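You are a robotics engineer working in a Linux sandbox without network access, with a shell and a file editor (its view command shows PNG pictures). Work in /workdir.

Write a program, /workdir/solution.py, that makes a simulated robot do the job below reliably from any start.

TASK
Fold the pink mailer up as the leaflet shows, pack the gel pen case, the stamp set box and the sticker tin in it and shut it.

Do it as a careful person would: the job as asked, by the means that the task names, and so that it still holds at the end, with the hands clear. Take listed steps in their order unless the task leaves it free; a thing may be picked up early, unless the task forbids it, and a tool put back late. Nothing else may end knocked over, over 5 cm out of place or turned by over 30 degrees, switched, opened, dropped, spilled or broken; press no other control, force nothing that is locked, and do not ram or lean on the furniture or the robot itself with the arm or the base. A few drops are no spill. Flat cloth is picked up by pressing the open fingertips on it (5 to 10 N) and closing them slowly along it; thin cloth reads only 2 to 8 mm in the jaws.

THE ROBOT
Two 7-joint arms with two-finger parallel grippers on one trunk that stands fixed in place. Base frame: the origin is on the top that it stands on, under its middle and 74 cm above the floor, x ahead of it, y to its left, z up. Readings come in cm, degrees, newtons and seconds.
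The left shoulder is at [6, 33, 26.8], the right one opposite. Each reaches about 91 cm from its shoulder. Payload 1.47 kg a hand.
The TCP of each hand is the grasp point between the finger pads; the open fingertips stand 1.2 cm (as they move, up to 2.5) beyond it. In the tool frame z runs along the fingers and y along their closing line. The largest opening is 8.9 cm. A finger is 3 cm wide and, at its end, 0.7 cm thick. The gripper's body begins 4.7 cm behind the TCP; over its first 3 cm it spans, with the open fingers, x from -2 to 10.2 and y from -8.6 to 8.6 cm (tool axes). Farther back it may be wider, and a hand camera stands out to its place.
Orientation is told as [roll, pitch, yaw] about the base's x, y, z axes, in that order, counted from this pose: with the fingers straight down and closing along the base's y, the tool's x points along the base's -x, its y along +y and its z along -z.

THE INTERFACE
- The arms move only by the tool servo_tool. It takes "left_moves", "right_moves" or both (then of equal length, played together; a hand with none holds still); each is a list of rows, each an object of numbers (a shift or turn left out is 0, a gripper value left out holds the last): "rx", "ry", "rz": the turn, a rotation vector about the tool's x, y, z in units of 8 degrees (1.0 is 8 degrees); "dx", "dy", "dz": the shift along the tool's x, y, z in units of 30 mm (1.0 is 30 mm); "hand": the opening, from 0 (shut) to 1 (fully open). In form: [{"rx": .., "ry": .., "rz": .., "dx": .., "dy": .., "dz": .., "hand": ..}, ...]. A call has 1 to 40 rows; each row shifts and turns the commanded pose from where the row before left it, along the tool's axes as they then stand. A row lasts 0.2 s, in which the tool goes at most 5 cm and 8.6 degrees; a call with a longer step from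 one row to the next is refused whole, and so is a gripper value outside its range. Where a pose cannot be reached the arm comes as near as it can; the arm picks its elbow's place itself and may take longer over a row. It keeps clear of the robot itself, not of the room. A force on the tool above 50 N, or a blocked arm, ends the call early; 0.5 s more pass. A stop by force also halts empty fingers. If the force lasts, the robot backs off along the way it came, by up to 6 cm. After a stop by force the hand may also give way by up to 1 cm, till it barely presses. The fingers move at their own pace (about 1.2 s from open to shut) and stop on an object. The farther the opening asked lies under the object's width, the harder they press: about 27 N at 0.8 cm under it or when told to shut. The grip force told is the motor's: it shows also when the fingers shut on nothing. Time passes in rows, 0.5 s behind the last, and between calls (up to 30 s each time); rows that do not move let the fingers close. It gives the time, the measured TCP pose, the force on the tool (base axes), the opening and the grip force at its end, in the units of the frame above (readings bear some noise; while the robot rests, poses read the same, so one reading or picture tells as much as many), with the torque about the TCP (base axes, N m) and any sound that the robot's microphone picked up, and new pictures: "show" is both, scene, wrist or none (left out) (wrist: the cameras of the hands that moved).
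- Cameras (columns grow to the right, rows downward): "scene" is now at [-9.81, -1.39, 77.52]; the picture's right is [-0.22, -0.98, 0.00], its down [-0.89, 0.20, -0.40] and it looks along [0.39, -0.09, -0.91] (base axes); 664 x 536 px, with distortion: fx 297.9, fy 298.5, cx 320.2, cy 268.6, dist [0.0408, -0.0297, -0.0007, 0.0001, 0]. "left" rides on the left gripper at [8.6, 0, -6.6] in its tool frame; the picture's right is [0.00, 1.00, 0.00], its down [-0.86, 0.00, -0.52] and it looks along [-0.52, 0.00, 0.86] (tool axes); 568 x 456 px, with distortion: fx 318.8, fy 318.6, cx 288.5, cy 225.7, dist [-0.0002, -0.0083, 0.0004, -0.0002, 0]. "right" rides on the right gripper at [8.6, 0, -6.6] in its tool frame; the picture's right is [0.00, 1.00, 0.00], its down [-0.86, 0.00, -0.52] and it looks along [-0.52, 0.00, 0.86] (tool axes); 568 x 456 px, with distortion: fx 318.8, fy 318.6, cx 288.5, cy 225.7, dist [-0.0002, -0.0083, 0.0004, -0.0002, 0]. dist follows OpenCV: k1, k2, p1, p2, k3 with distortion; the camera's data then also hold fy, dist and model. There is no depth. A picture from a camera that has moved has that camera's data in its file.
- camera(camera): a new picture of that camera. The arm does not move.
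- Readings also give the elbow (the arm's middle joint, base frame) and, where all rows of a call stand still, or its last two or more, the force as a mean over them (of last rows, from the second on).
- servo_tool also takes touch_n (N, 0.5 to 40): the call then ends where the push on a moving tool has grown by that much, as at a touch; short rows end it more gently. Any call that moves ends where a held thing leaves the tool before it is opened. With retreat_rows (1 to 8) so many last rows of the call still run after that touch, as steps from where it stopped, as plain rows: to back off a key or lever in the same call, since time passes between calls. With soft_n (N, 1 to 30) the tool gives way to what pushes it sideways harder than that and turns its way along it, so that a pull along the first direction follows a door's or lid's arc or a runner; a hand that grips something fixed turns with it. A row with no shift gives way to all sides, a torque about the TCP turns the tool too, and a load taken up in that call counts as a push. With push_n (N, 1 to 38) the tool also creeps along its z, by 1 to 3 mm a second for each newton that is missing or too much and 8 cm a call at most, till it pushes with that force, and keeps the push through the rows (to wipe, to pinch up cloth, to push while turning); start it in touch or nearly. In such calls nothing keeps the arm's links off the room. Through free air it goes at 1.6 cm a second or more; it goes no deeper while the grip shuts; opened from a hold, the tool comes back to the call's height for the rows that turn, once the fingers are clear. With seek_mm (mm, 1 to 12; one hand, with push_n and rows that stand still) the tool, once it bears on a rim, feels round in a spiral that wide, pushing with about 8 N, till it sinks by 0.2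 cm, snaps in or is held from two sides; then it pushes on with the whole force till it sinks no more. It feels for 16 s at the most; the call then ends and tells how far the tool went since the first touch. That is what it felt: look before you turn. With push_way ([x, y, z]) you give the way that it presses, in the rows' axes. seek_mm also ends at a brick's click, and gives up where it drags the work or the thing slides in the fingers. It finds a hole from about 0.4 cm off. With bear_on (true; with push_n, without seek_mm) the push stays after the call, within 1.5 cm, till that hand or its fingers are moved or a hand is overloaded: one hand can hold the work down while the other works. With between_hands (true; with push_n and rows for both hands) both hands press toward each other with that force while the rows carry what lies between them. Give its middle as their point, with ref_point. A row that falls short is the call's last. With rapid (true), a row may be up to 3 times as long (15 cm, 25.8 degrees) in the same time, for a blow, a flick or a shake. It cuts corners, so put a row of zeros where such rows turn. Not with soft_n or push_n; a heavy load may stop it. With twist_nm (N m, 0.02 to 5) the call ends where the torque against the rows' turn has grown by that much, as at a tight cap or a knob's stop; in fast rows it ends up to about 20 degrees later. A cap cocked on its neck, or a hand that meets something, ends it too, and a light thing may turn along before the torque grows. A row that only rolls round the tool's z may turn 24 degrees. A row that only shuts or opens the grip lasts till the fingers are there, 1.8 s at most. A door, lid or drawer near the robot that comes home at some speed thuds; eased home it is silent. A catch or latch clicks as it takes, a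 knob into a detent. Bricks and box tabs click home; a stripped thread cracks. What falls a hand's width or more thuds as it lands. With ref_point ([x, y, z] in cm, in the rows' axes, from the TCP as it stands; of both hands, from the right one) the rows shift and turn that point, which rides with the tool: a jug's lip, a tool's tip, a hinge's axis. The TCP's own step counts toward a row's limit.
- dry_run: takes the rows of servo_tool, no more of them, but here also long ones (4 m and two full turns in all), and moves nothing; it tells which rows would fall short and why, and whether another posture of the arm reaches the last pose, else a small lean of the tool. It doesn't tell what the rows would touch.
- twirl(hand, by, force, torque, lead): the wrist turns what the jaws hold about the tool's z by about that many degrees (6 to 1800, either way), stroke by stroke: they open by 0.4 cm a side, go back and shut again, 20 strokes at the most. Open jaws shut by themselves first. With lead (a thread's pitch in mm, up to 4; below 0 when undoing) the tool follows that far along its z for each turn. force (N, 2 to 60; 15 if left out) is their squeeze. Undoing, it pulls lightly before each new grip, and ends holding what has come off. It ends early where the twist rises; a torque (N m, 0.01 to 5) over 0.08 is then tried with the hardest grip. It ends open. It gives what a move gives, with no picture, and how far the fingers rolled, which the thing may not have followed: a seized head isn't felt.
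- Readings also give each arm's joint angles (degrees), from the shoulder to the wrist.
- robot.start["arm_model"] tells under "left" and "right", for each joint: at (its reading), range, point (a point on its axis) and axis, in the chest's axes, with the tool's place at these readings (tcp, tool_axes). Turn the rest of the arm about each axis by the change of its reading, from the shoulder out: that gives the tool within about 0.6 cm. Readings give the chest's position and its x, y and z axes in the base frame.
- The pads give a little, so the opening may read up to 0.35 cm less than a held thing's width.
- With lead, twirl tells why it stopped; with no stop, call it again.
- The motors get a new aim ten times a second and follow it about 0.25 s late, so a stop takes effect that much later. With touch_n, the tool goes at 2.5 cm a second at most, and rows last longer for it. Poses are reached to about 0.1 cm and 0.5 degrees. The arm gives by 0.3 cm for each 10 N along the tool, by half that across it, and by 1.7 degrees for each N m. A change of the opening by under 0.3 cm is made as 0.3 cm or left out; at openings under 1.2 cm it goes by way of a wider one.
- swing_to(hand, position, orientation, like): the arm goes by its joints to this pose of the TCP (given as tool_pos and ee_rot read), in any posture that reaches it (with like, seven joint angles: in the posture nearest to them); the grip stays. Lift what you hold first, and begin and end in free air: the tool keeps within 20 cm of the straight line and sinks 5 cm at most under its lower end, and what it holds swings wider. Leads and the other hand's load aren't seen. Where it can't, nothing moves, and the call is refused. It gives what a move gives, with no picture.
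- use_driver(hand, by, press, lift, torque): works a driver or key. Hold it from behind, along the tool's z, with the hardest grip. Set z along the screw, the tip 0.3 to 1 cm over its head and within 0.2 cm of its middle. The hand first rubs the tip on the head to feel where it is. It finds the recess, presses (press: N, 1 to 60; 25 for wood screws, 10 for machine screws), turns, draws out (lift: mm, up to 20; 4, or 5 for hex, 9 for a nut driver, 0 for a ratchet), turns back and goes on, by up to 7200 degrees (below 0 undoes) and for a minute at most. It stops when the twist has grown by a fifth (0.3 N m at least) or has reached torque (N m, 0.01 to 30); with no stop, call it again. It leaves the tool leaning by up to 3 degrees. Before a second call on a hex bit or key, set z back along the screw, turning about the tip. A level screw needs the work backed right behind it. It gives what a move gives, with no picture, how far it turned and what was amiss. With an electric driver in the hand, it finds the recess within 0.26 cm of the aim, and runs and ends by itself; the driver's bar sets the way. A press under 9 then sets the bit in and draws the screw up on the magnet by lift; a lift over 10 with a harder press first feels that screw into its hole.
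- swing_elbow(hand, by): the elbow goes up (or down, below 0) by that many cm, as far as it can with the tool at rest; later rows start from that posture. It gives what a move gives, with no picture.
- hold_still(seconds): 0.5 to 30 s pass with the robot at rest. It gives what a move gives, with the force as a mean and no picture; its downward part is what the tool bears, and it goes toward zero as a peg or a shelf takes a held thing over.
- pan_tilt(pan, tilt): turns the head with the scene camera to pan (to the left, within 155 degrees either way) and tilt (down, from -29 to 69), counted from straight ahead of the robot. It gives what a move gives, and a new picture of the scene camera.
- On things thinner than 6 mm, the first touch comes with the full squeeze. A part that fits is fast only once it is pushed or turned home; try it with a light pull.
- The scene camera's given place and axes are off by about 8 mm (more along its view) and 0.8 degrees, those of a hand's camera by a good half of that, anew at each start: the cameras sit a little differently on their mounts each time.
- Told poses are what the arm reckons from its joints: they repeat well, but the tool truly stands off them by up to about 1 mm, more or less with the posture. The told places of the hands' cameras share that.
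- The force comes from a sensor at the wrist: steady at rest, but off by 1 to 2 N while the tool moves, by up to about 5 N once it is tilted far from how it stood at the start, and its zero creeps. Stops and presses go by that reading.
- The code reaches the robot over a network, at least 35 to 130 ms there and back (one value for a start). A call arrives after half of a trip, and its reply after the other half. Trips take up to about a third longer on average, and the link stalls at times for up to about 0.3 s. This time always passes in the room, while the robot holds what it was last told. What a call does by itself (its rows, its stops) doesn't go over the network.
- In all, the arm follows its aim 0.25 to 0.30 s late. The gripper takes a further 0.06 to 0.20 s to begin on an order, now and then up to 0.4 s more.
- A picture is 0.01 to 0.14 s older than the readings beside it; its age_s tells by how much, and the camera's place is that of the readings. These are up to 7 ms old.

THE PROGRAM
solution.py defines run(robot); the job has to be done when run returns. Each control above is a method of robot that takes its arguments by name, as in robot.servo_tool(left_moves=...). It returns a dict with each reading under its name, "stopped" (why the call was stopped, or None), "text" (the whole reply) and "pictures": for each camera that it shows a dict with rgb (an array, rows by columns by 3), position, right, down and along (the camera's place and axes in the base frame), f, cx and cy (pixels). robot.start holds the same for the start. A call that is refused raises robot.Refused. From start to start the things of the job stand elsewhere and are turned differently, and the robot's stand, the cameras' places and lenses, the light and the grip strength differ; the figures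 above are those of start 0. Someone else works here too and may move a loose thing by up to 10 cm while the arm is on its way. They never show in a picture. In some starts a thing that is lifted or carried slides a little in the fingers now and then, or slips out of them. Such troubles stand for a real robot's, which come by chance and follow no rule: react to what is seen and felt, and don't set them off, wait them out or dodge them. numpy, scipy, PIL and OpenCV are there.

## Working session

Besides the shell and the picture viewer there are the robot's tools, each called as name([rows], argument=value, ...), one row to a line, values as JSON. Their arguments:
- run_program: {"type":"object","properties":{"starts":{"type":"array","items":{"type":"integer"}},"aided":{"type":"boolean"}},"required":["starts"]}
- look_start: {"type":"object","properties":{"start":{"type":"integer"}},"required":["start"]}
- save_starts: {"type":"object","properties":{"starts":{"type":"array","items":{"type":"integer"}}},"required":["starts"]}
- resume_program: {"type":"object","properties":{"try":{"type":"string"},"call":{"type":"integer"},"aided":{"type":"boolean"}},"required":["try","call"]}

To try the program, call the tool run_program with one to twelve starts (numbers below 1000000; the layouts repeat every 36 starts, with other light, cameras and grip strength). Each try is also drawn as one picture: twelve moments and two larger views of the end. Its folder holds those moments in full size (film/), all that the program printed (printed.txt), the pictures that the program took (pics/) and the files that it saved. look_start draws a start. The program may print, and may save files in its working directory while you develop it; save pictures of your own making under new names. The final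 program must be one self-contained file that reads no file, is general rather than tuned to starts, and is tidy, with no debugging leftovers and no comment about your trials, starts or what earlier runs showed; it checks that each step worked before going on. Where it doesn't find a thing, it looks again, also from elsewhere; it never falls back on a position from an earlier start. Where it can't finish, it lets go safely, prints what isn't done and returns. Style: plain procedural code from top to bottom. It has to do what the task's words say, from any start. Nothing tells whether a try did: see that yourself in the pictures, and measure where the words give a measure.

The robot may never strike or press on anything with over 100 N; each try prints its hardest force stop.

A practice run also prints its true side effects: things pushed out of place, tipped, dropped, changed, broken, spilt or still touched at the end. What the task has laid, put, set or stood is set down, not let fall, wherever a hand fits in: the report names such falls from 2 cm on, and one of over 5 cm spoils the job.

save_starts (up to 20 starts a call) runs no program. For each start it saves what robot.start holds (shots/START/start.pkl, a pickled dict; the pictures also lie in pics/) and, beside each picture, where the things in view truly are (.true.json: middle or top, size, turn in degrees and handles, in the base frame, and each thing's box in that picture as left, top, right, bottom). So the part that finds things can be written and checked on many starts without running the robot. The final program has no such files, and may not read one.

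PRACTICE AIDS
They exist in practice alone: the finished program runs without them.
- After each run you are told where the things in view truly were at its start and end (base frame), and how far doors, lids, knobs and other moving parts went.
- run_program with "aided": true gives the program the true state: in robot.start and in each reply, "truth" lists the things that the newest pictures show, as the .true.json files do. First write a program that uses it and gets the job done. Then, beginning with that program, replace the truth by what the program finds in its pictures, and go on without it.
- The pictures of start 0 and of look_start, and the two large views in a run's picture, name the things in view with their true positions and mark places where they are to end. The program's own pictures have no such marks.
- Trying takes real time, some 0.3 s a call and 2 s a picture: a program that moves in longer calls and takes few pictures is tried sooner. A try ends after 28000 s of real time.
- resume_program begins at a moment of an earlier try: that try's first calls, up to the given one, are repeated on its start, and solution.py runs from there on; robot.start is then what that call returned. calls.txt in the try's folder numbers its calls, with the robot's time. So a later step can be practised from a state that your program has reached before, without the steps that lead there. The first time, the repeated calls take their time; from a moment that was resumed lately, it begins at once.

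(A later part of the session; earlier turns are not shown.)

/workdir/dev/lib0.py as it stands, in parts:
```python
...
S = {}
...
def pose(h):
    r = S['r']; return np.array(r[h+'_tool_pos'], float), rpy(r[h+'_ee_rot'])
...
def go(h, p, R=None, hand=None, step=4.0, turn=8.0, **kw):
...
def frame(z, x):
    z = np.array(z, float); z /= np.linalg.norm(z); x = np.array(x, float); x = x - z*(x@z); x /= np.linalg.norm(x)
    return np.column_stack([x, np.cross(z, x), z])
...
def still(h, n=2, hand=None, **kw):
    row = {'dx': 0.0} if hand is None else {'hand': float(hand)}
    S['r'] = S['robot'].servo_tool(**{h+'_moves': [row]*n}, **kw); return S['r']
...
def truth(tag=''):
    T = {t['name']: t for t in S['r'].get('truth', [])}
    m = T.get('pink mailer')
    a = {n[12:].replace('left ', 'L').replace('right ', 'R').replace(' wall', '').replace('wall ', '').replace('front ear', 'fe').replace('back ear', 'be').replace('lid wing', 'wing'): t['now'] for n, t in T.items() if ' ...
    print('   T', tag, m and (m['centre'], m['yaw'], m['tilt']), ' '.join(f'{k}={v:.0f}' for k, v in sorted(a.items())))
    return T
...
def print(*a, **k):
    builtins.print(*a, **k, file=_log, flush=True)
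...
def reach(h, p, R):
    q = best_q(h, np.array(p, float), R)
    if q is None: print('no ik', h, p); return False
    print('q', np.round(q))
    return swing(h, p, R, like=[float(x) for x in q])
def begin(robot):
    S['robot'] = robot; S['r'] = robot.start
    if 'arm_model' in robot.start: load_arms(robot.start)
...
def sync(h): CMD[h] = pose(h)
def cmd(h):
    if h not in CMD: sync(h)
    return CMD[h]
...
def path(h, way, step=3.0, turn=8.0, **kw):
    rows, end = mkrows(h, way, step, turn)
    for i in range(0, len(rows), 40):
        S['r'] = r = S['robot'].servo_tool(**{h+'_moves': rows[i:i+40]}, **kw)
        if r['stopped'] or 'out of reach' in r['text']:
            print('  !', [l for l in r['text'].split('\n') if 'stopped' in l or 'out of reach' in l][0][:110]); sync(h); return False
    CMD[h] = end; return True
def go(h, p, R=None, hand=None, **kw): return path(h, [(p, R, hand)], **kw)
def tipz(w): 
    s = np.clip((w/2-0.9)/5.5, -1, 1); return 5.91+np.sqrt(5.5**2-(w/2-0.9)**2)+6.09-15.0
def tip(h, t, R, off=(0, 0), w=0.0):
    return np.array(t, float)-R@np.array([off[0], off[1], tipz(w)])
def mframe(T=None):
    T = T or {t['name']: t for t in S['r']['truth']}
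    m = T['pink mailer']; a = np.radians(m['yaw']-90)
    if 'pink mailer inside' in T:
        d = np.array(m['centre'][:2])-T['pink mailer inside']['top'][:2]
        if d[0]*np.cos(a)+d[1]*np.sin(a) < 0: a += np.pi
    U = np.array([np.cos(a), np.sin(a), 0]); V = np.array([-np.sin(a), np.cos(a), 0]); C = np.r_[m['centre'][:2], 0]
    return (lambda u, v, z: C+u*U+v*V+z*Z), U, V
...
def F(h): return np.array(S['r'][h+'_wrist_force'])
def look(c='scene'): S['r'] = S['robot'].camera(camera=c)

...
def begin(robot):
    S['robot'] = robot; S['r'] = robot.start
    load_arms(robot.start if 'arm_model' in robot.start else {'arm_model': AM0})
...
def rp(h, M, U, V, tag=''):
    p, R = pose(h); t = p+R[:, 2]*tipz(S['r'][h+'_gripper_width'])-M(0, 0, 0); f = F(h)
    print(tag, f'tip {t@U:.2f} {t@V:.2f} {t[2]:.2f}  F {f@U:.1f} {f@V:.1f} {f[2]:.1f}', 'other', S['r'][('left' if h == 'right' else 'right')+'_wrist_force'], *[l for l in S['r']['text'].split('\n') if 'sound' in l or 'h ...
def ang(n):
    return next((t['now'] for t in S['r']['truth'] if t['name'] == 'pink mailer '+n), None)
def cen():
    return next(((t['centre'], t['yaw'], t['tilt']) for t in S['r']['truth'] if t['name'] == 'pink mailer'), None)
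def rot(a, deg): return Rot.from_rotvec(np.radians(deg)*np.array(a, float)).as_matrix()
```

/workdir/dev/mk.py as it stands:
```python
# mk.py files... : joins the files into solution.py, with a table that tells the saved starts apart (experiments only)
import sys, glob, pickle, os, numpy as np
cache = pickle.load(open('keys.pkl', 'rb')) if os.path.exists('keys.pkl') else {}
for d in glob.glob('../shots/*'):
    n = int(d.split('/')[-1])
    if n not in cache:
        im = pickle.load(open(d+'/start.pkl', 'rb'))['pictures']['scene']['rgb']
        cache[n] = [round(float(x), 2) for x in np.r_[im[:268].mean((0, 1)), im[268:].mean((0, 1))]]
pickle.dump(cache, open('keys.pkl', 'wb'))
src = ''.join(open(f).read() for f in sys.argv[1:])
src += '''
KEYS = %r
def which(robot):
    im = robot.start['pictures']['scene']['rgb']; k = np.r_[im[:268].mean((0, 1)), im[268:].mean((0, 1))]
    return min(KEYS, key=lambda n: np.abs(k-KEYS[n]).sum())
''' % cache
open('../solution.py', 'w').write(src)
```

View /workdir/v/b.png

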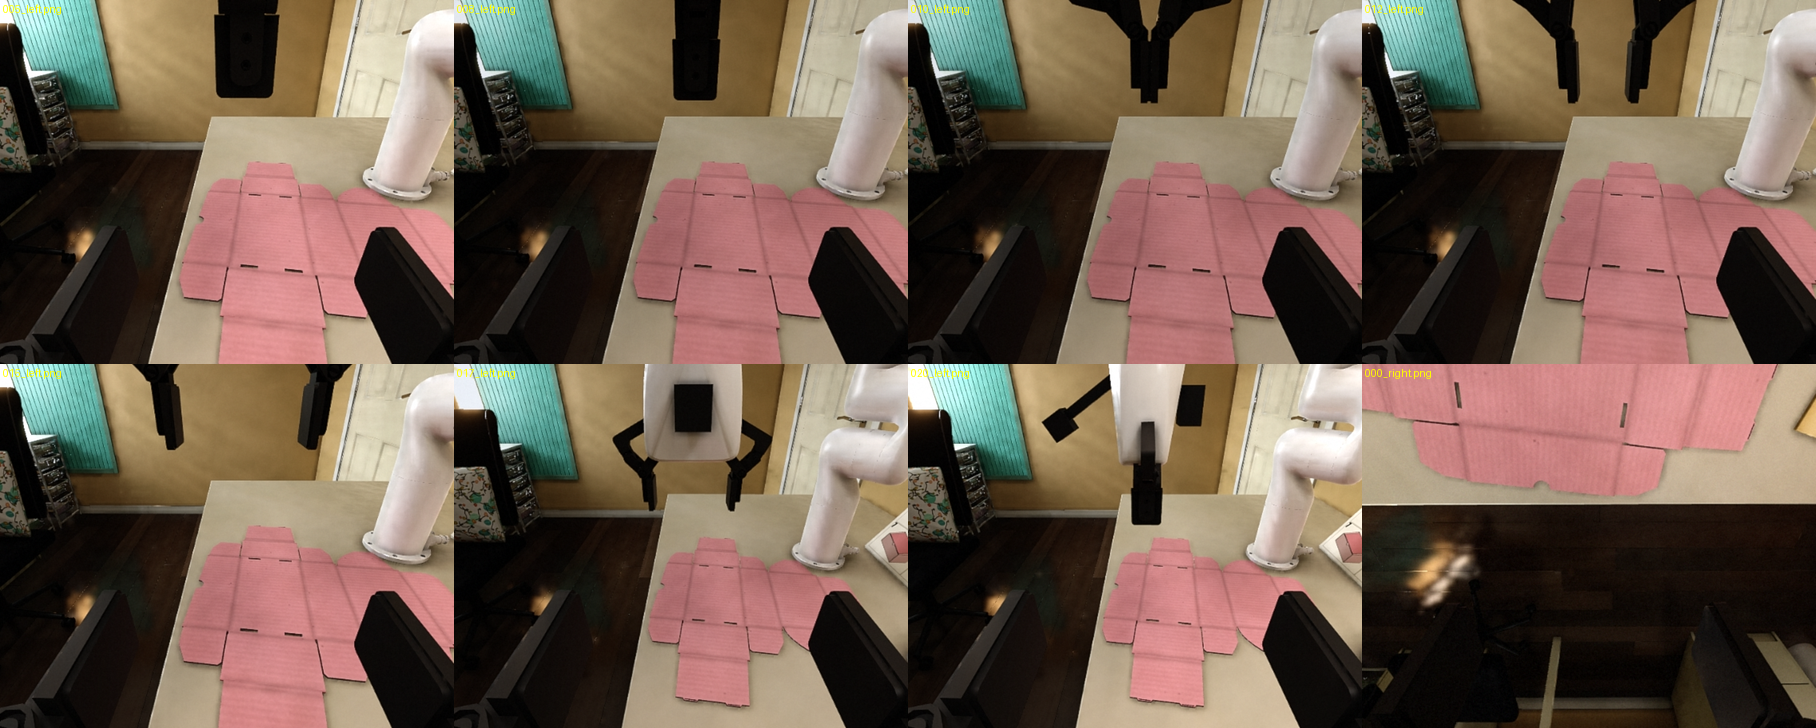

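```bash
cd /workdir/dev; cat > e9.py <<'EOF'
def padlift(robot, push, tilt, mode):
    M, U, V = mframe(); h = 'right'; v = -4.5
    RL = frame(-Z-0.6*V, U)
    def P(u, z, tau, w=8.88, wc=None):
        R = frame(-Z*np.cos(np.radians(tau))-U*np.sin(np.radians(tau)), -V); d = R[:, 1]*np.sign(R[:, 1]@U)
        return M(u, v, z)-d*w/2-R[:, 2]*tipz(w), R, (w if wc is None else wc)/8.88
    def st(tag):
        p, R = pose(h); w = S['r'][h+'_gripper_width']; d = R[:, 1]*np.sign(R[:, 1]@U); B = p+R[:, 2]*tipz(w)-M(0, 0, 0)+d*w/2; f = F(h); tq = np.array(S["r"][h+"_ft_torque"])
        print(tag, f'O {B@U:.2f} {B[2]:.2f} w {w} g {S["r"][h+"_gripper_force"]} F {f@U:.1f} {f@V:.1f} {f[2]:.1f} T {tq@U:.2f} {tq@V:.2f} {tq[2]:.2f} L {F("left")} front {ang("front wall")} {cen()}')
    reach('left', tip('left', M(1, 6, 6), RL), RL); still('left', 1, hand=0)
    p, R, _ = P(13.4, 7, tilt); reach(h, p, R); look()
    go('left', tip('left', M(1, 6, 0.3+0.3-0.8), RL), RL, step=1.5)
    z0 = 0.65*np.sin(np.radians(tilt))-0.08
    path(h, [P(13.2, 1.5, tilt), P(13.2, z0, tilt)], step=1.5); st('down')
    path(h, [P(12.4-push, z0, tilt)], step=0.4); st('pushed')
    for a in [4, 10, 18, 26, 35, 45, 60, 75, 88]:
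        t = np.radians(a); k = push*np.interp(a, [0, 20, 50], [1, 1, 0.2]); e = np.array([5.75+0.15*np.sin(t), 0.15-0.15*np.cos(t)])+6.65*np.array([np.cos(t), np.sin(t)])
        path(h, [P(e[0]-k, e[1]+z0-np.interp(a, [45, 88], [0, 2.5]), tilt*np.interp(a, [60, 88], [1, 0]))], step=0.5); st(a)
    if mode == 'free':
        path(h, [P(9, 4.3, 0)]); st('released')
    def W(a, w, wc=None, depth=3.2, dz=0):
        t = np.radians(a); d = U*np.cos(t)+Z*np.sin(t); R = frame(-d, -V)
        return M(5.75, v, 0.15+dz)+d*(6.65-depth+tipz(w)), R, (w if wc is None else wc)/8.88
    path(h, [P(6.0, 3.7, 0, 3), P(6.0, 3.7, 0, 3), W(90, 3), W(90, 0.3, 0), W(90, 0.3, 0)], step=1.5); still(h, 2); st('pinched')
    go('left', cmd('left')[0]+Z*8+V*8)
    for a in [100, 110, 120, 110, 100, 90, 75, 60, 75, 90, 105]:
        path(h, [W(a, 0.3, 0)], turn=5); still(h, 2); st(f'W{a}')
    path(h, [W(92, 0.3, 0), W(92, 0.3, 3), W(92, 0.3, 3)]); still(h, 2); st('open'); look()
    S['r'] = robot.hold_still(seconds=10); st('later')
    path(h, [W(90, 0.3, 0), W(90, 0.3, 0)]); still(h, 3); st('pinched')
    p, R = cmd(h)
    go(h, p+Z*3); still(h, 3); st('lifted'); look()
    go(h, p); c = M(0, -9.58, 0.15)
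    for a in [10, 20, 30]:
        Q = rot(U, a); go(h, c+Q@(p-c), Q@R, turn=5); still(h, 2); st(f'rock{a} {ang("left outer wall")} {ang("right outer wall")}')
    look(); truth()
def corner(robot):
    M, U, V = mframe()
    reach('right', tip('right', M(0, 0, 6), frame(-Z, U)), frame(-Z, U)); look()
    for name, R, w, depth in [('corner45', frame(-Z+U, U), 0, 0.3), ('corner45open', frame(-Z+U, U), 8.9, 0.3), ('shut', frame(-Z, U), 0, 0.8), ('shut', frame(-Z, U), 0, 0.4), ('shut', frame(-Z, U), 0, 0.1)]:
        for step in (0.5, 3):
            M, U, V = mframe(); o = (-1.42 if 'corner' in name else 0, 0)
            T = lambda v, z: tip('right', M(-4, v, z), R, off=o, w=w)
            go('right', T(0, 2), R, hand=w/8.9); still('right', 1, hand=w/8.9)
            go('right', T(0, 0.3-depth), step=1); c0 = cen(); rp('right', M, U, V, name)
            go('right', T(-3 if step < 1 else 3, 0.3-depth), step=step); rp('right', M, U, V, f'  step {step} {c0} -> {cen()}')
            go('right', cmd('right')[0]+Z*2)
def run(robot):
    begin(robot); k = which(robot); print('start', k)
    if k == 73: return corner(robot)
    padlift(robot, *{1: (0.5, 3, 'free'), 37: (0.9, 3, ''), 109: (0.7, 2.5, '')}[k])
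EOF
python3 mk.py lib0.py e9.py
```

```text
(no output)
```

run_program(starts=[1,37,73], aided=true)

```text
start 1: the program ran to its end; ended at 80 s after 59 calls; force stops 0; side effects: none; picture: runs/015_start1/film.png
truly, at the start (base frame, cm): pink mailer middle [34.3, -18.9, 0.2], turned 84.0 degrees; gel pen case middle [21.3, 22.8, 1.4], turned 74.0 degrees; pink mailer inside top [33.9, -18.9, 0.3], turned 84.0 degrees; stamp set box middle [29.5, 20.4, 1.5], turned 74.0 degrees; sticker tin middle [37.6, 18.1, 1.4], turned 74.0 degrees; pink mailer front wall middle [43.3, -19.9, 0.2], turned to 0.0 degrees (shut 90.0, open 0.0); order board middle [29.5, 20.4, 0.3], turned 74.0 degrees; pink mailer right front ear middle [44.5, -8.2, 0.2], turned to -0.0 degrees (shut 90.0, open 0.0); pink mailer left front ear middle [41.9, -31.6, 0.2], turned to -0.0 degrees (shut 90.0, open 0.0); pink mailer right inner wall middle [36.6, 1.2, 0.2], turned to 0.0 degrees (shut 90.0, open 0.0); pink mailer right outer wall middle [35.8, -6.0, 0.2], turned to -0.0 degrees (shut 90.0, open 0.0); pink mailer left outer wall middle [32.8, -31.8, 0.2], turned to -0.0 degrees (shut 90.0, open 0.0); pink mailer right wall top middle [36.2, -2.4, 0.2], turned to 0.0 degrees (shut 90.0, open 0.0); pink mailer back wall middle [25.2, -17.9, 0.2], turned to -0.0 degrees (shut 90.0, open 0.0); pink mailer left wall top middle [32.4, -35.4, 0.2], turned to 0.0 degrees (shut 90.0, open 0.0); pink mailer right back ear middle [26.7, -6.2, 0.2], turned to 0.0 degrees (shut 90.0, open 0.0)
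truly, at the end (base frame, cm): pink mailer middle [34.1, -18.8, 0.2], turned 82.0 degrees; gel pen case middle [21.3, 22.8, 1.4], turned 74.0 degrees; pink mailer inside top [33.7, -18.8, 0.3], turned 82.0 degrees; stamp set box middle [29.5, 20.4, 1.5], turned 74.0 degrees; sticker tin middle [37.6, 18.1, 1.4], turned 74.0 degrees; pink mailer left front ear middle [41.4, -31.8, 0.2], turned to 0.0 degrees (shut 90.0, open 0.0); pink mailer right wall top middle [36.4, -2.4, 0.2], turned to 0.0 degrees (shut 90.0, open 0.0); pink mailer right outer wall middle [35.9, -6.0, 0.2], turned to 0.0 degrees (shut 90.0, open 0.0); pink mailer right inner wall middle [36.9, 1.2, 0.2], turned to -0.0 degrees (shut 90.0, open 0.0); pink mailer left outer wall middle [32.3, -31.7, 0.2], turned to 0.0 degrees (shut 90.0, open 0.0); pink mailer front wall middle [43.1, -20.1, 0.2], turned to 0.2 degrees (shut 90.0, open 0.0); pink mailer right front ear middle [44.6, -8.4, 0.2], turned to 0.0 degrees (shut 90.0, open 0.0); pink mailer left wall top middle [31.8, -35.3, 0.2], turned to -0.0 degrees (shut 90.0, open 0.0); pink mailer right back ear middle [26.8, -5.9, 0.2], turned to 0.0 degrees (shut 90.0, open 0.0); pink mailer left inner wall middle [31.3, -38.9, 0.2], turned to -0.0 degrees (shut 90.0, open 0.0); pink mailer left back ear middle [23.6, -29.3, 0.2], turned to 0.0 degrees (shut 90.0, open 0.0)
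truly, parts that move: pink mailer front wall turns from 90 (shut) to 0 (open) degrees: 0 at the start, 0 to 3.1 on the way, 0.2 at the end; pink mailer right front ear turns from 90 (shut) to 0 (open) degrees: -0 at the start, -0 to -0 on the way, 0 at the end; pink mailer left front ear turns from 90 (shut) to 0 (open) degrees: -0 at the start, -0 to -0 on the way, 0 at the end; pink mailer right inner wall turns from 90 (shut) to 0 (open) degrees: 0 at the start, 0 to 0 on the way, -0 at the end; pink mailer right outer wall turns from 90 (shut) to 0 (open) degrees: -0 at the start, -0 to -0 on the way, 0 at the end; pink mailer left outer wall turns from 90 (shut) to 0 (open) degrees: -0 at the start, -0 to -0 on the way, 0 at the end; pink mailer right wall top turns from 90 (shut) to 0 (open) degrees: 0 at the start, 0 to 0 on the way, 0 at the end; pink mailer back wall turns from 90 (shut) to 0 (open) degrees: -0 at the start, -0 to -0 on the way, 0 at the end

start 37: the program ran to its end; ended at 81 s after 58 calls; force stops 0; side effects: none; picture: runs/015_start37/film.png
truly, at the start (base frame, cm): pink mailer middle [34.3, -18.9, 0.2], turned 84.0 degrees; gel pen case middle [21.3, 22.8, 1.4], turned 74.0 degrees; pink mailer inside top [33.9, -18.8, 0.3], turned 84.0 degrees; stamp set box middle [29.5, 20.4, 1.5], turned 74.0 degrees; sticker tin middle [37.6, 18.1, 1.4], turned 74.0 degrees; order board middle [29.5, 20.4, 0.3], turned 74.0 degrees; pink mailer right inner wall middle [36.6, 1.2, 0.2], turned to 0.0 degrees (shut 90.0, open 0.0); pink mailer right outer wall middle [35.8, -6.0, 0.2], turned to -0.0 degrees (shut 90.0, open 0.0); pink mailer right front ear middle [44.5, -8.2, 0.2], turned to -0.0 degrees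 (shut 90.0, open 0.0); pink mailer right wall top middle [36.2, -2.4, 0.2], turned to 0.0 degrees (shut 90.0, open 0.0); pink mailer front wall middle [43.3, -19.9, 0.2], turned to 0.0 degrees (shut 90.0, open 0.0); pink mailer right back ear middle [26.7, -6.2, 0.2], turned to 0.0 degrees (shut 90.0, open 0.0); pink mailer back wall middle [25.2, -17.9, 0.2], turned to -0.0 degrees (shut 90.0, open 0.0); pink mailer right lid wing middle [17.6, -6.0, 0.2], turned to 0.0 degrees (shut 90.0, open 0.0); pink mailer left front ear middle [41.9, -31.6, 0.2], turned to -0.0 degrees (shut 90.0, open 0.0); pink mailer left outer wall middle [32.8, -31.8, 0.2], turned to -0.0 degrees (shut 90.0, open 0.0)
truly, at the end (base frame, cm): pink mailer middle [33.9, -18.7, 0.2], turned 81.0 degrees; gel pen case middle [21.3, 22.8, 1.4], turned 74.0 degrees; pink mailer inside top [33.5, -18.6, 0.3], turned 81.0 degrees; stamp set box middle [29.5, 20.4, 1.5], turned 74.0 degrees; sticker tin middle [37.6, 18.1, 1.4], turned 74.0 degrees; pink mailer left front ear middle [40.9, -31.8, 0.2], turned to 0.1 degrees (shut 90.0, open 0.0); pink mailer right wall top middle [36.5, -2.3, 0.2], turned to -0.0 degrees (shut 90.0, open 0.0); pink mailer right outer wall middle [35.9, -5.9, 0.2], turned to 0.0 degrees (shut 90.0, open 0.0); pink mailer right inner wall middle [37.0, 1.3, 0.2], turned to -0.0 degrees (shut 90.0, open 0.0); pink mailer left outer wall middle [31.9, -31.5, 0.2], turned to 0.0 degrees (shut 90.0, open 0.0); pink mailer front wall middle [42.9, -20.1, 0.2], turned to 0.0 degrees (shut 90.0, open 0.0); pink mailer right front ear middle [44.6, -8.4, 0.2], turned to 0.0 degrees (shut 90.0, open 0.0); pink mailer left wall top middle [31.3, -35.1, 0.2], turned to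 -0.0 degrees (shut 90.0, open 0.0); pink mailer right back ear middle [26.9, -5.7, 0.2], turned to 0.0 degrees (shut 90.0, open 0.0); pink mailer left inner wall middle [30.7, -38.7, 0.2], turned to -0.0 degrees (shut 90.0, open 0.0); pink mailer left back ear middle [23.2, -29.0, 0.2], turned to 0.0 degrees (shut 90.0, open 0.0)
truly, parts that move: pink mailer right inner wall turns from 90 (shut) to 0 (open) degrees: 0 at the start, 0 to 0 on the way, -0 at the end; pink mailer right outer wall turns from 90 (shut) to 0 (open) degrees: -0 at the start, -0 to -0 on the way, 0 at the end; pink mailer right front ear turns from 90 (shut) to 0 (open) degrees: -0 at the start, -0 to -0 on the way, 0 at the end; pink mailer right wall top turns from 90 (shut) to 0 (open) degrees: 0 at the start, 0 to 0 on the way, -0 at the end; pink mailer front wall turns from 90 (shut) to 0 (open) degrees: 0 at the start, 0 to 8.9 on the way, 0 at the end; pink mailer right back ear turns from 90 (shut) to 0 (open) degrees: 0 at the start, 0 to 0 on the way, 0 at the end; pink mailer back wall turns from 90 (shut) to 0 (open) degrees: -0 at the start, -0 to -0 on the way, 0 at the end; pink mailer right lid wing turns from 90 (shut) to 0 (open) degrees: 0 at the start, 0 to 0 on the way, 0 at the end

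start 73: the program ran to its end; ended at 61 s after 52 calls; force stops 4, the hardest at 74 N; side effects: none; picture: runs/015_start73/film.png
truly, at the start (base frame, cm): pink mailer middle [34.3, -18.9, 0.2], turned 84.0 degrees; gel pen case middle [21.3, 22.8, 1.4], turned 74.0 degrees; pink mailer inside top [33.9, -18.9, 0.3], turned 84.0 degrees; stamp set box middle [29.5, 20.4, 1.5], turned 74.0 degrees; sticker tin middle [37.6, 18.1, 1.4], turned 74.0 degrees; pink mailer right front ear middle [44.5, -8.2, 0.2], turned to -0.0 degrees (shut 90.0, open 0.0); pink mailer front wall middle [43.3, -19.9, 0.2], turned to 0.0 degrees (shut 90.0, open 0.0); pink mailer right outer wall middle [35.8, -6.0, 0.2], turned to -0.0 degrees (shut 90.0, open 0.0); pink mailer right wall top middle [36.2, -2.4, 0.2], turned to 0.0 degrees (shut 90.0, open 0.0); pink mailer right inner wall middle [36.6, 1.2, 0.2], turned to 0.0 degrees (shut 90.0, open 0.0); pink mailer left front ear middle [41.9, -31.6, 0.2], turned to -0.0 degrees (shut 90.0, open 0.0); pink mailer right back ear middle [26.7, -6.2, 0.2], turned to 0.0 degrees (shut 90.0, open 0.0); pink mailer back wall middle [25.2, -17.9, 0.2], turned to -0.0 degrees (shut 90.0, open 0.0); pink mailer left outer wall middle [32.8, -31.8, 0.2], turned to -0.0 degrees (shut 90.0, open 0.0); pink mailer left wall top middle [32.4, -35.4, 0.2], turned to 0.0 degrees (shut 90.0, open 0.0); order board middle [29.5, 20.4, 0.3], turned 74.0 degrees
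truly, at the end (base frame, cm): pink mailer middle [36.0, -22.1, 0.2], turned 83.0 degrees; gel pen case middle [21.3, 22.8, 1.4], turned 74.0 degrees; pink mailer inside top [35.6, -22.1, 0.3], turned 83.0 degrees; stamp set box middle [29.5, 20.4, 1.5], turned 74.0 degrees; sticker tin middle [37.6, 18.1, 1.4], turned 74.0 degrees; pink mailer back wall middle [26.9, -21.1, 0.2], turned to 0.0 degrees (shut 90.0, open 0.0); pink mailer right back ear middle [28.4, -9.4, 0.2], turned to 0.4 degrees (shut 90.0, open 0.0); pink mailer right outer wall middle [37.5, -9.3, 0.2], turned to 0.0 degrees (shut 90.0, open 0.0); pink mailer front wall middle [45.0, -23.2, 0.2], turned to 0.1 degrees (shut 90.0, open 0.0); pink mailer lid middle [18.1, -20.1, 0.2], turned to -0.0 degrees (shut 90.0, open 0.0); pink mailer right wall top middle [37.9, -5.6, 0.2], turned to 0.0 degrees (shut 90.0, open 0.0); pink mailer left back ear middle [25.7, -32.8, 0.2], turned to 0.3 degrees (shut 90.0, open 0.0); pink mailer left outer wall middle [34.5, -35.0, 0.2], turned to 0.1 degrees (shut 90.0, open 0.0); pink mailer right front ear middle [46.3, -11.4, 0.2], turned to 0.2 degrees (shut 90.0, open 0.0); pink mailer right lid wing middle [19.3, -9.2, 0.2], turned to 0.2 degrees (shut 90.0, open 0.0); pink mailer right inner wall middle [38.3, -2.0, 0.2], turned to 0.0 degrees (shut 90.0, open 0.0)
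truly, parts that move: pink mailer right front ear turns from 90 (shut) to 0 (open) degrees: -0 at the start, -0 to 0.2 on the way, 0.2 at the end; pink mailer front wall turns from 90 (shut) to 0 (open) degrees: 0 at the start, 0 to 0.1 on the way, 0.1 at the end; pink mailer right outer wall turns from 90 (shut) to 0 (open) degrees: -0 at the start, -0 to 0.2 on the way, 0 at the end; pink mailer right wall top turns from 90 (shut) to 0 (open) degrees: 0 at the start, -0.1 to 0 on the way, 0 at the end; pink mailer right inner wall turns from 90 (shut) to 0 (open) degrees: 0 at the start, 0 to 0 on the way, 0 at the end; pink mailer left front ear turns from 90 (shut) to 0 (open) degrees: -0 at the start, -0 to -0 on the way, 0 at the end; pink mailer right back ear turns from 90 (shut) to 0 (open) degrees: 0 at the start, 0 to 0.4 on the way, 0.4 at the end; pink mailer back wall turns from 90 (shut) to 0 (open) degrees: -0 at the start, -0 to 0.1 on the way, 0 at the end
```

```bash
cd /workdir/runs; head -20 015_start1/log.txt | cut -c1-170; head -18 015_start37/log.txt | cut -c1-170; cut -c1-190 015_start73/log.txt
```

```text
start 1
q [ 49.  18.   5. 127.  60.  22.  -6.]
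left swing [ 36.05 -11.8    8.08] at [36.07, -11.84, 8.05] [31.0, -0.1, 174.1] None [47.8, 17.7, 6.0, 127.1, 59.2, 22.0, -6.0]
q [ 12.  -1.   0. 144.   2.  40. 108.]
right swing [ 42.81 -24.32   8.44] at [42.78, -24.33, 8.41] [3.0, -0.1, 84.0] None [24.1, -1.1, -11.3, 144.2, 1.3, 39.7, 107.7]
down O 13.16 0.05 w 8.92 g 0.3 F -0.7 0.3 2.0 T -0.12 -0.10 -0.01 L [-1.5  1.2 10.4] front 0.0 ([34.4, -19.0, 0.2], 83.0, 0)
pushed O 12.20 0.04 w 8.88 g 0.1 F 5.4 -1.7 0.9 T -0.08 -0.11 -0.16 L [-2.2  1.7 10.5] front 0.0 ([34.2, -19.0, 0.2], 83.0, 0)
4 O 12.09 0.39 w 8.88 g 0.1 F 4.2 -1.4 -0.9 T -0.09 -0.03 -0.14 L [-2.5  1.8 10.7] front 3.1 ([34.1, -19.0, 0.2], 82.0, 0)
10 O 11.79 1.03 w 8.88 g 0.1 F 0.1 0.3 0.0 T -0.04 0.01 0.00 L [-2.6  1.7 10.6] front 0.2 ([34.1, -19.0, 0.2], 82.0, 0)
18 O 11.62 1.97 w 8.88 g 0.1 F 0.3 0.1 0.2 T -0.01 0.04 0.00 L [-2.7  1.7 10.6] front 0.2 ([34.1, -19.0, 0.2], 82.0, 0)
26 O 11.35 2.84 w 8.88 g 0.1 F -0.3 0.2 0.1 T -0.02 -0.04 0.00 L [-2.6  1.8 10.5] front 0.2 ([34.1, -19.0, 0.2], 82.0, 0)
35 O 11.00 3.73 w 8.88 g 0.0 F -0.0 0.3 -0.1 T -0.03 -0.00 0.00 L [-2.6  1.7 10.6] front 0.2 ([34.1, -19.0, 0.2], 82.0, 0)
45 O 10.39 4.62 w 8.88 g 0.1 F -0.2 0.5 -0.1 T -0.07 -0.02 0.00 L [-2.5  1.6 10.5] front 0.2 ([34.1, -19.0, 0.2], 82.0, 0)
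60 O 9.11 4.88 w 8.88 g 0.1 F -0.4 0.4 0.0 T -0.05 -0.07 0.00 L [-2.6  1.6 10.6] front 0.2 ([34.1, -19.0, 0.2], 82.0, 0)
75 O 7.50 4.66 w 8.88 g 0.1 F -0.3 0.6 0.2 T -0.08 -0.04 -0.01 L [-2.6  1.6 10.4] front 0.2 ([34.1, -19.0, 0.2], 82.0, 0)
88 O 6.07 4.15 w 8.88 g 0.0 F 0.1 0.3 -0.1 T -0.03 0.01 0.00 L [-2.5  1.5 10.5] front 0.2 ([34.1, -19.0, 0.2], 82.0, 0)
released O 8.98 4.24 w 8.88 g 0.1 F -0.2 0.4 0.2 T -0.06 -0.05 -0.01 L [-2.5  1.4 10.4] front 0.2 ([34.1, -19.0, 0.2], 82.0, 0)
pinched O 5.77 3.62 w 0.0 g 20.4 F -0.0 0.4 0.1 T -0.05 -0.01 0.00 L [-1.7  1.3 10.5] front 0.2 ([34.1, -19.0, 0.2], 82.0, 0)
W100 O 5.15 3.54 w 0.0 g 20.6 F -0.0 0.1 0.2 T -0.02 0.01 0.00 L [-0.1 -0.2  0. ] front 0.2 ([34.1, -18.8, 0.2], 82.0, 0)
W110 O 4.63 3.37 w 0.0 g 20.5 F 0.2 0.4 0.0 T -0.05 0.02 -0.02 L [ 0.  -0.2  0.1] front 0.2 ([34.1, -18.8, 0.2], 82.0, 0)
start 37
q [ 49.  18.   5. 127.  60.  22.  -6.]
left swing [ 36.05 -11.8    8.08] at [36.01, -11.77, 7.99] [30.9, 0.1, 174.0] None [47.7, 17.7, 6.3, 127.4, 59.4, 21.5, -6.3]
q [ 12.  -1.   0. 144.   2.  40. 108.]
right swing [ 42.81 -24.32   8.44] at [42.85, -24.26, 8.41] [2.9, -0.2, 84.0] None [21.7, -1.1, -8.9, 144.3, 1.5, 39.4, 107.6]
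down O 13.21 0.03 w 8.88 g 0.0 F 0.3 -0.2 0.9 T 0.01 -0.03 0.01 L [-1.9  1.2 10.5] front 0.0 ([34.4, -19.0, 0.2], 83.0, 0)
pushed O 11.92 0.05 w 8.92 g 0.1 F 7.3 -3.9 0.0 T -0.05 -0.07 -0.27 L [-3.4  3.2 11.6] front 0.2 ([34.0, -18.9, 0.2], 82.0, 0)
4 O 11.81 0.48 w 8.92 g 0.9 F 7.0 -3.6 -0.7 T -0.05 -0.05 -0.26 L [-3.7  3.2 11.7] front 3.6 ([33.9, -18.8, 0.2], 81.0, 0)
10 O 11.68 1.13 w 8.88 g 0.1 F 5.6 -2.8 -1.1 T -0.07 -0.05 -0.21 L [-3.8  3.2 11.7] front 8.9 ([33.9, -18.8, 0.2], 81.0, 0)
18 O 11.14 2.01 w 8.88 g 0.2 F 0.1 0.0 -0.1 T 0.01 0.02 0.00 L [-3.5  2.3 11.3] front 0.0 ([33.9, -18.9, 0.2], 81.0, 0)
26 O 11.04 2.85 w 8.88 g 0.0 F 0.0 0.0 -0.2 T 0.00 0.00 0.00 L [-3.4  2.3 11.4] front 0.0 ([33.9, -18.9, 0.2], 81.0, 0)
35 O 10.72 3.78 w 8.88 g 0.0 F 0.0 -0.1 -0.2 T 0.01 0.00 0.00 L [-3.4  2.3 11.4] front 0.0 ([33.9, -18.9, 0.2], 81.0, 0)
45 O 10.26 4.69 w 8.88 g 0.1 F 0.0 -0.2 -0.2 T 0.03 0.00 0.00 L [-3.4  2.3 11.4] front 0.0 ([33.9, -18.9, 0.2], 81.0, 0)
60 O 9.02 4.90 w 8.88 g 0.1 F 0.2 0.1 -0.2 T -0.01 0.03 0.00 L [-3.3  2.2 11.3] front 0.0 ([33.9, -18.9, 0.2], 81.0, 0)
75 O 7.46 4.68 w 8.88 g 0.1 F 0.1 0.1 0.1 T -0.00 0.01 0.00 L [-3.2  2.1 11.3] front 0.0 ([33.9, -18.9, 0.2], 81.0, 0)
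88 O 5.94 4.24 w 8.88 g 0.1 F 0.1 0.1 -0.1 T -0.01 0.01 0.00 L [-3.2  1.9 11.2] front 0.0 ([33.9, -18.9, 0.2], 81.0, 0)
pinched O 5.76 3.62 w 0.0 g 22.1 F -0.2 0.3 0.0 T -0.04 -0.03 0.00 L [-3.1  1.8 11.1] front 0.0 ([33.9, -18.9, 0.2], 81.0, 0)
W100 O 5.20 3.50 w 0.0 g 20.9 F 0.0 0.7 -0.3 T -0.10 -0.00 -0.02 L [-0.1  0.   0.2] front 0.0 ([33.9, -18.7, 0.2], 81.0, 0)
start 73
q [ 26. -14.   0. 159.   0.  36.  32.]
right swing [ 34.3  -18.9    8.43] at [34.29, -18.93, 8.42] [-0.1, 0.0, 173.8] None [27.2, -14.4, -0.9, 158.9, -0.3, 35.5, 32.8]
corner45 tip -2.97 0.03 1.32  F -3.1 -3.1 11.8 other [0.0, 0.1, 0.1]
  step 0.5 ([34.3, -18.9, 0.2], 84.0, 0) -> ([34.4, -20.4, 0.2], 83.0, 0) tip -2.90 -2.61 1.35  F -2.9 4.1 10.3 other [-0.2, 0.3, 0.0]
corner45 tip -2.91 0.11 1.33  F -2.0 -2.7 12.5 other [-0.1, 0.2, -0.1]
  ! stopped in row 1 (right hand): the force on the tool passed its limit at 50 N (the readings are from after the
  step 3 ([34.5, -20.4, 0.2], 83.0, 0) -> ([35.0, -19.1, 0.2], 83.0, 0) tip -2.94 2.47 1.35  F -1.4 0.2 1.5 other [-0.1, 0.2, 0.2]
corner45open tip -2.88 0.08 1.36  F -1.6 -3.4 14.5 other [0.1, 0.1, 0.3]
  step 0.5 ([35.0, -19.1, 0.2], 83.0, 0) -> ([34.8, -20.3, 0.2], 84.0, 0) tip -2.90 -2.68 1.32  F -0.7 2.9 6.7 other [0.1, 0.1, 0.4]
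corner45open tip -2.93 -0.01 1.34  F -2.7 -3.7 14.5 other [-0.1, 0.2, 0.2]
  ! stopped in row 2 (right hand): the force on the tool passed its limit at 50 N (the readings are from after the
  step 3 ([34.8, -20.3, 0.2], 84.0, 0) -> ([34.9, -19.4, 0.2], 84.0, 0) tip -2.91 1.81 1.36  F -1.8 0.2 3.2 other [-0.1, 0.3, 0.4]
shut tip -3.89 0.02 0.25  F -7.4 -4.8 24.8 other [0.0, 0.3, 0.3]
  step 0.5 ([35.0, -19.4, 0.2], 84.0, 0) -> ([35.2, -20.9, 0.2], 84.0, 0) tip -3.63 -2.56 0.27  F -2.1 6.5 18.2 other [0.1, 0.2, 0.1]
shut tip -3.89 -0.01 0.26  F -7.0 -5.1 25.3 other [0.1, 0.2, 0.1]
  ! stopped in row 1 (right hand): the force on the tool passed its limit at 74 N (the readings are from after the
  step 3 ([35.2, -21.0, 0.2], 84.0, 0) -> ([35.5, -20.3, 0.2], 84.0, 0) tip -3.46 1.00 0.30  F -0.1 -0.0 3.2 other [0.0, 0.2, 0.3]
shut tip -4.01 -0.01 0.27  F -4.7 -3.2 14.1 other [-0.1, 0.2, 0.1]
  step 0.5 ([35.5, -20.3, 0.2], 84.0, 0) -> ([35.7, -21.9, 0.2], 83.0, 0) tip -3.83 -2.79 0.29  F -0.7 3.2 9.5 other [-0.1, 0.1, 0.2]
shut tip -3.91 0.02 0.29  F -3.9 0.2 11.8 other [0.0, 0.1, 0.1]
  ! stopped in row 1 (right hand): the force on the tool passed its limit at 50 N (the readings are from after the
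  step 3 ([35.8, -21.9, 0.2], 83.0, 0) -> ([35.8, -21.8, 0.2], 83.0, 0) tip -3.90 0.13 0.30  F -0.2 -0.2 1.2 other [0.0, 0.1, 0.0]
shut tip -3.93 -0.08 0.29  F -1.2 -2.2 5.8 other [0.2, 0.0, 0.0]
  step 0.5 ([35.8, -21.8, 0.2], 83.0, 0) -> ([35.9, -22.7, 0.2], 83.0, 0) tip -4.04 -2.99 0.29  F -1.4 1.4 3.6 other [0.1, 0.1, 0.1]
shut tip -4.02 -0.02 0.30  F -0.9 -0.0 2.9 other [0.0, 0.1, 0.0]
  step 3 ([35.9, -22.7, 0.2], 83.0, 0) -> ([36.0, -22.1, 0.2], 83.0, 0) tip -3.94 2.95 0.30  F 0.4 -0.1 1.4 other [0.0, 0.1, 0.0]
```

```bash
cd /workdir/dev; cat > e10.py <<'EOF'
def press(h, t, R, n):
    go(h, tip(h, t+Z*0.6, R), R, hand=0, step=2)
    go(h, tip(h, t-Z*0.1, R), R, step=0.5)
    S['r'] = S['robot'].servo_tool(**{h+'_moves': [{'dx': 0.0}]*5}, push_n=n, push_way=[float(x) for x in R.T@-Z], bear_on=True); print(S['r']['text'][-400:]); sync(h)
def lifts(robot, trials):
    M, U, V = mframe(); h = 'right'; v = -4.5
    RL = frame(-Z-0.6*V, -V)
    def st(tag):
        f = F(h); p, R = pose(h); B = p+R[:, 2]*tipz(S['r'][h+'_gripper_width'])-M(0, 0, 0)
        print(tag, f't {S["r"]["time"]} tip {B@U:.2f} {B[2]:.2f} F {f@U:.1f} {f@V:.1f} {f[2]:.1f} L {F("left")} front {ang("front wall")} {cen()}', S['r']['stopped'])
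    RL = frame(-Z-0.6*V, V)
    reach('left', tip('left', M(1, 5, 6), RL), RL); still('left', 1, hand=0)
    R = frame(-Z, -V); reach(h, tip(h, M(13.8, v, 7), R), R); still(h, 1, hand=0); look()
    press('left', M(1, 5, 0.3+0.7), RL, 32); st('held')
    for mode, push, step in trials:
        M, U, V = mframe(); R = frame(-Z, -V); w = 8.88 if mode == 'pad' else 0
        off = -4.44 if mode == 'pad' else 0.65
        if mode == 'pad': R = frame(-Z-0.05*U, -V)
        T = lambda u, z: (tip(h, M(u+off, v, z+(0.25 if mode == 'pad' else 0)), R, w=w), R, w/8.88)
        path(h, [T(13.4, 3), T(13.4, 3), T(13.2, 1), T(13.2, -0.05)], step=1.5); st('down')
        if mode == 'force':
            go(h, T(12.3, -0.05)[0], step=0.5)
            S['r'] = robot.servo_tool(right_moves=[{'dx': 0.0}]*4, push_n=push, push_way=[float(x) for x in R.T@-U]); sync(h); st('pushed')
            p0 = cmd(h)[0]; ts = np.radians(np.arange(1, 9)*5.0)
            path(h, [(p0+U*6.65*(np.cos(t)-1)+Z*6.65*np.sin(t), R) for t in ts[:5]], push_n=push, push_way=[float(x) for x in R.T@-U]); sync(h); st('lifted')
        else:
            path(h, [T(12.4-push, -0.05)], step=0.5); st('pushed')
            ts = np.radians(np.arange(step, 40.1, step)); r = 6.65-push
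            path(h, [T(5.75+6.65*np.cos(t)-push*np.interp(t, [0.35, 0.9], [1, 0.3]), -0.05+6.65*np.sin(t)) for t in ts]); st('lifted')
        go(h, cmd(h)[0]+U*4); st('released')
        if ang('front wall') > 8: break
def run(robot):
    begin(robot); k = which(robot); print('start', k)
    lifts(robot, {1: [('back', 0.7, 10), ('back', 1.0, 10), ('back', 1.4, 10)], 37: [('force', 10, 0), ('force', 14, 0), ('force', 18, 0)], 73: [('pad', 0.8, 10), ('pad', 1.2, 10), ('pad', 1.6, 10)]}[k])
EOF
python3 mk.py lib0.py e10.py
```

```text
(no output)
```

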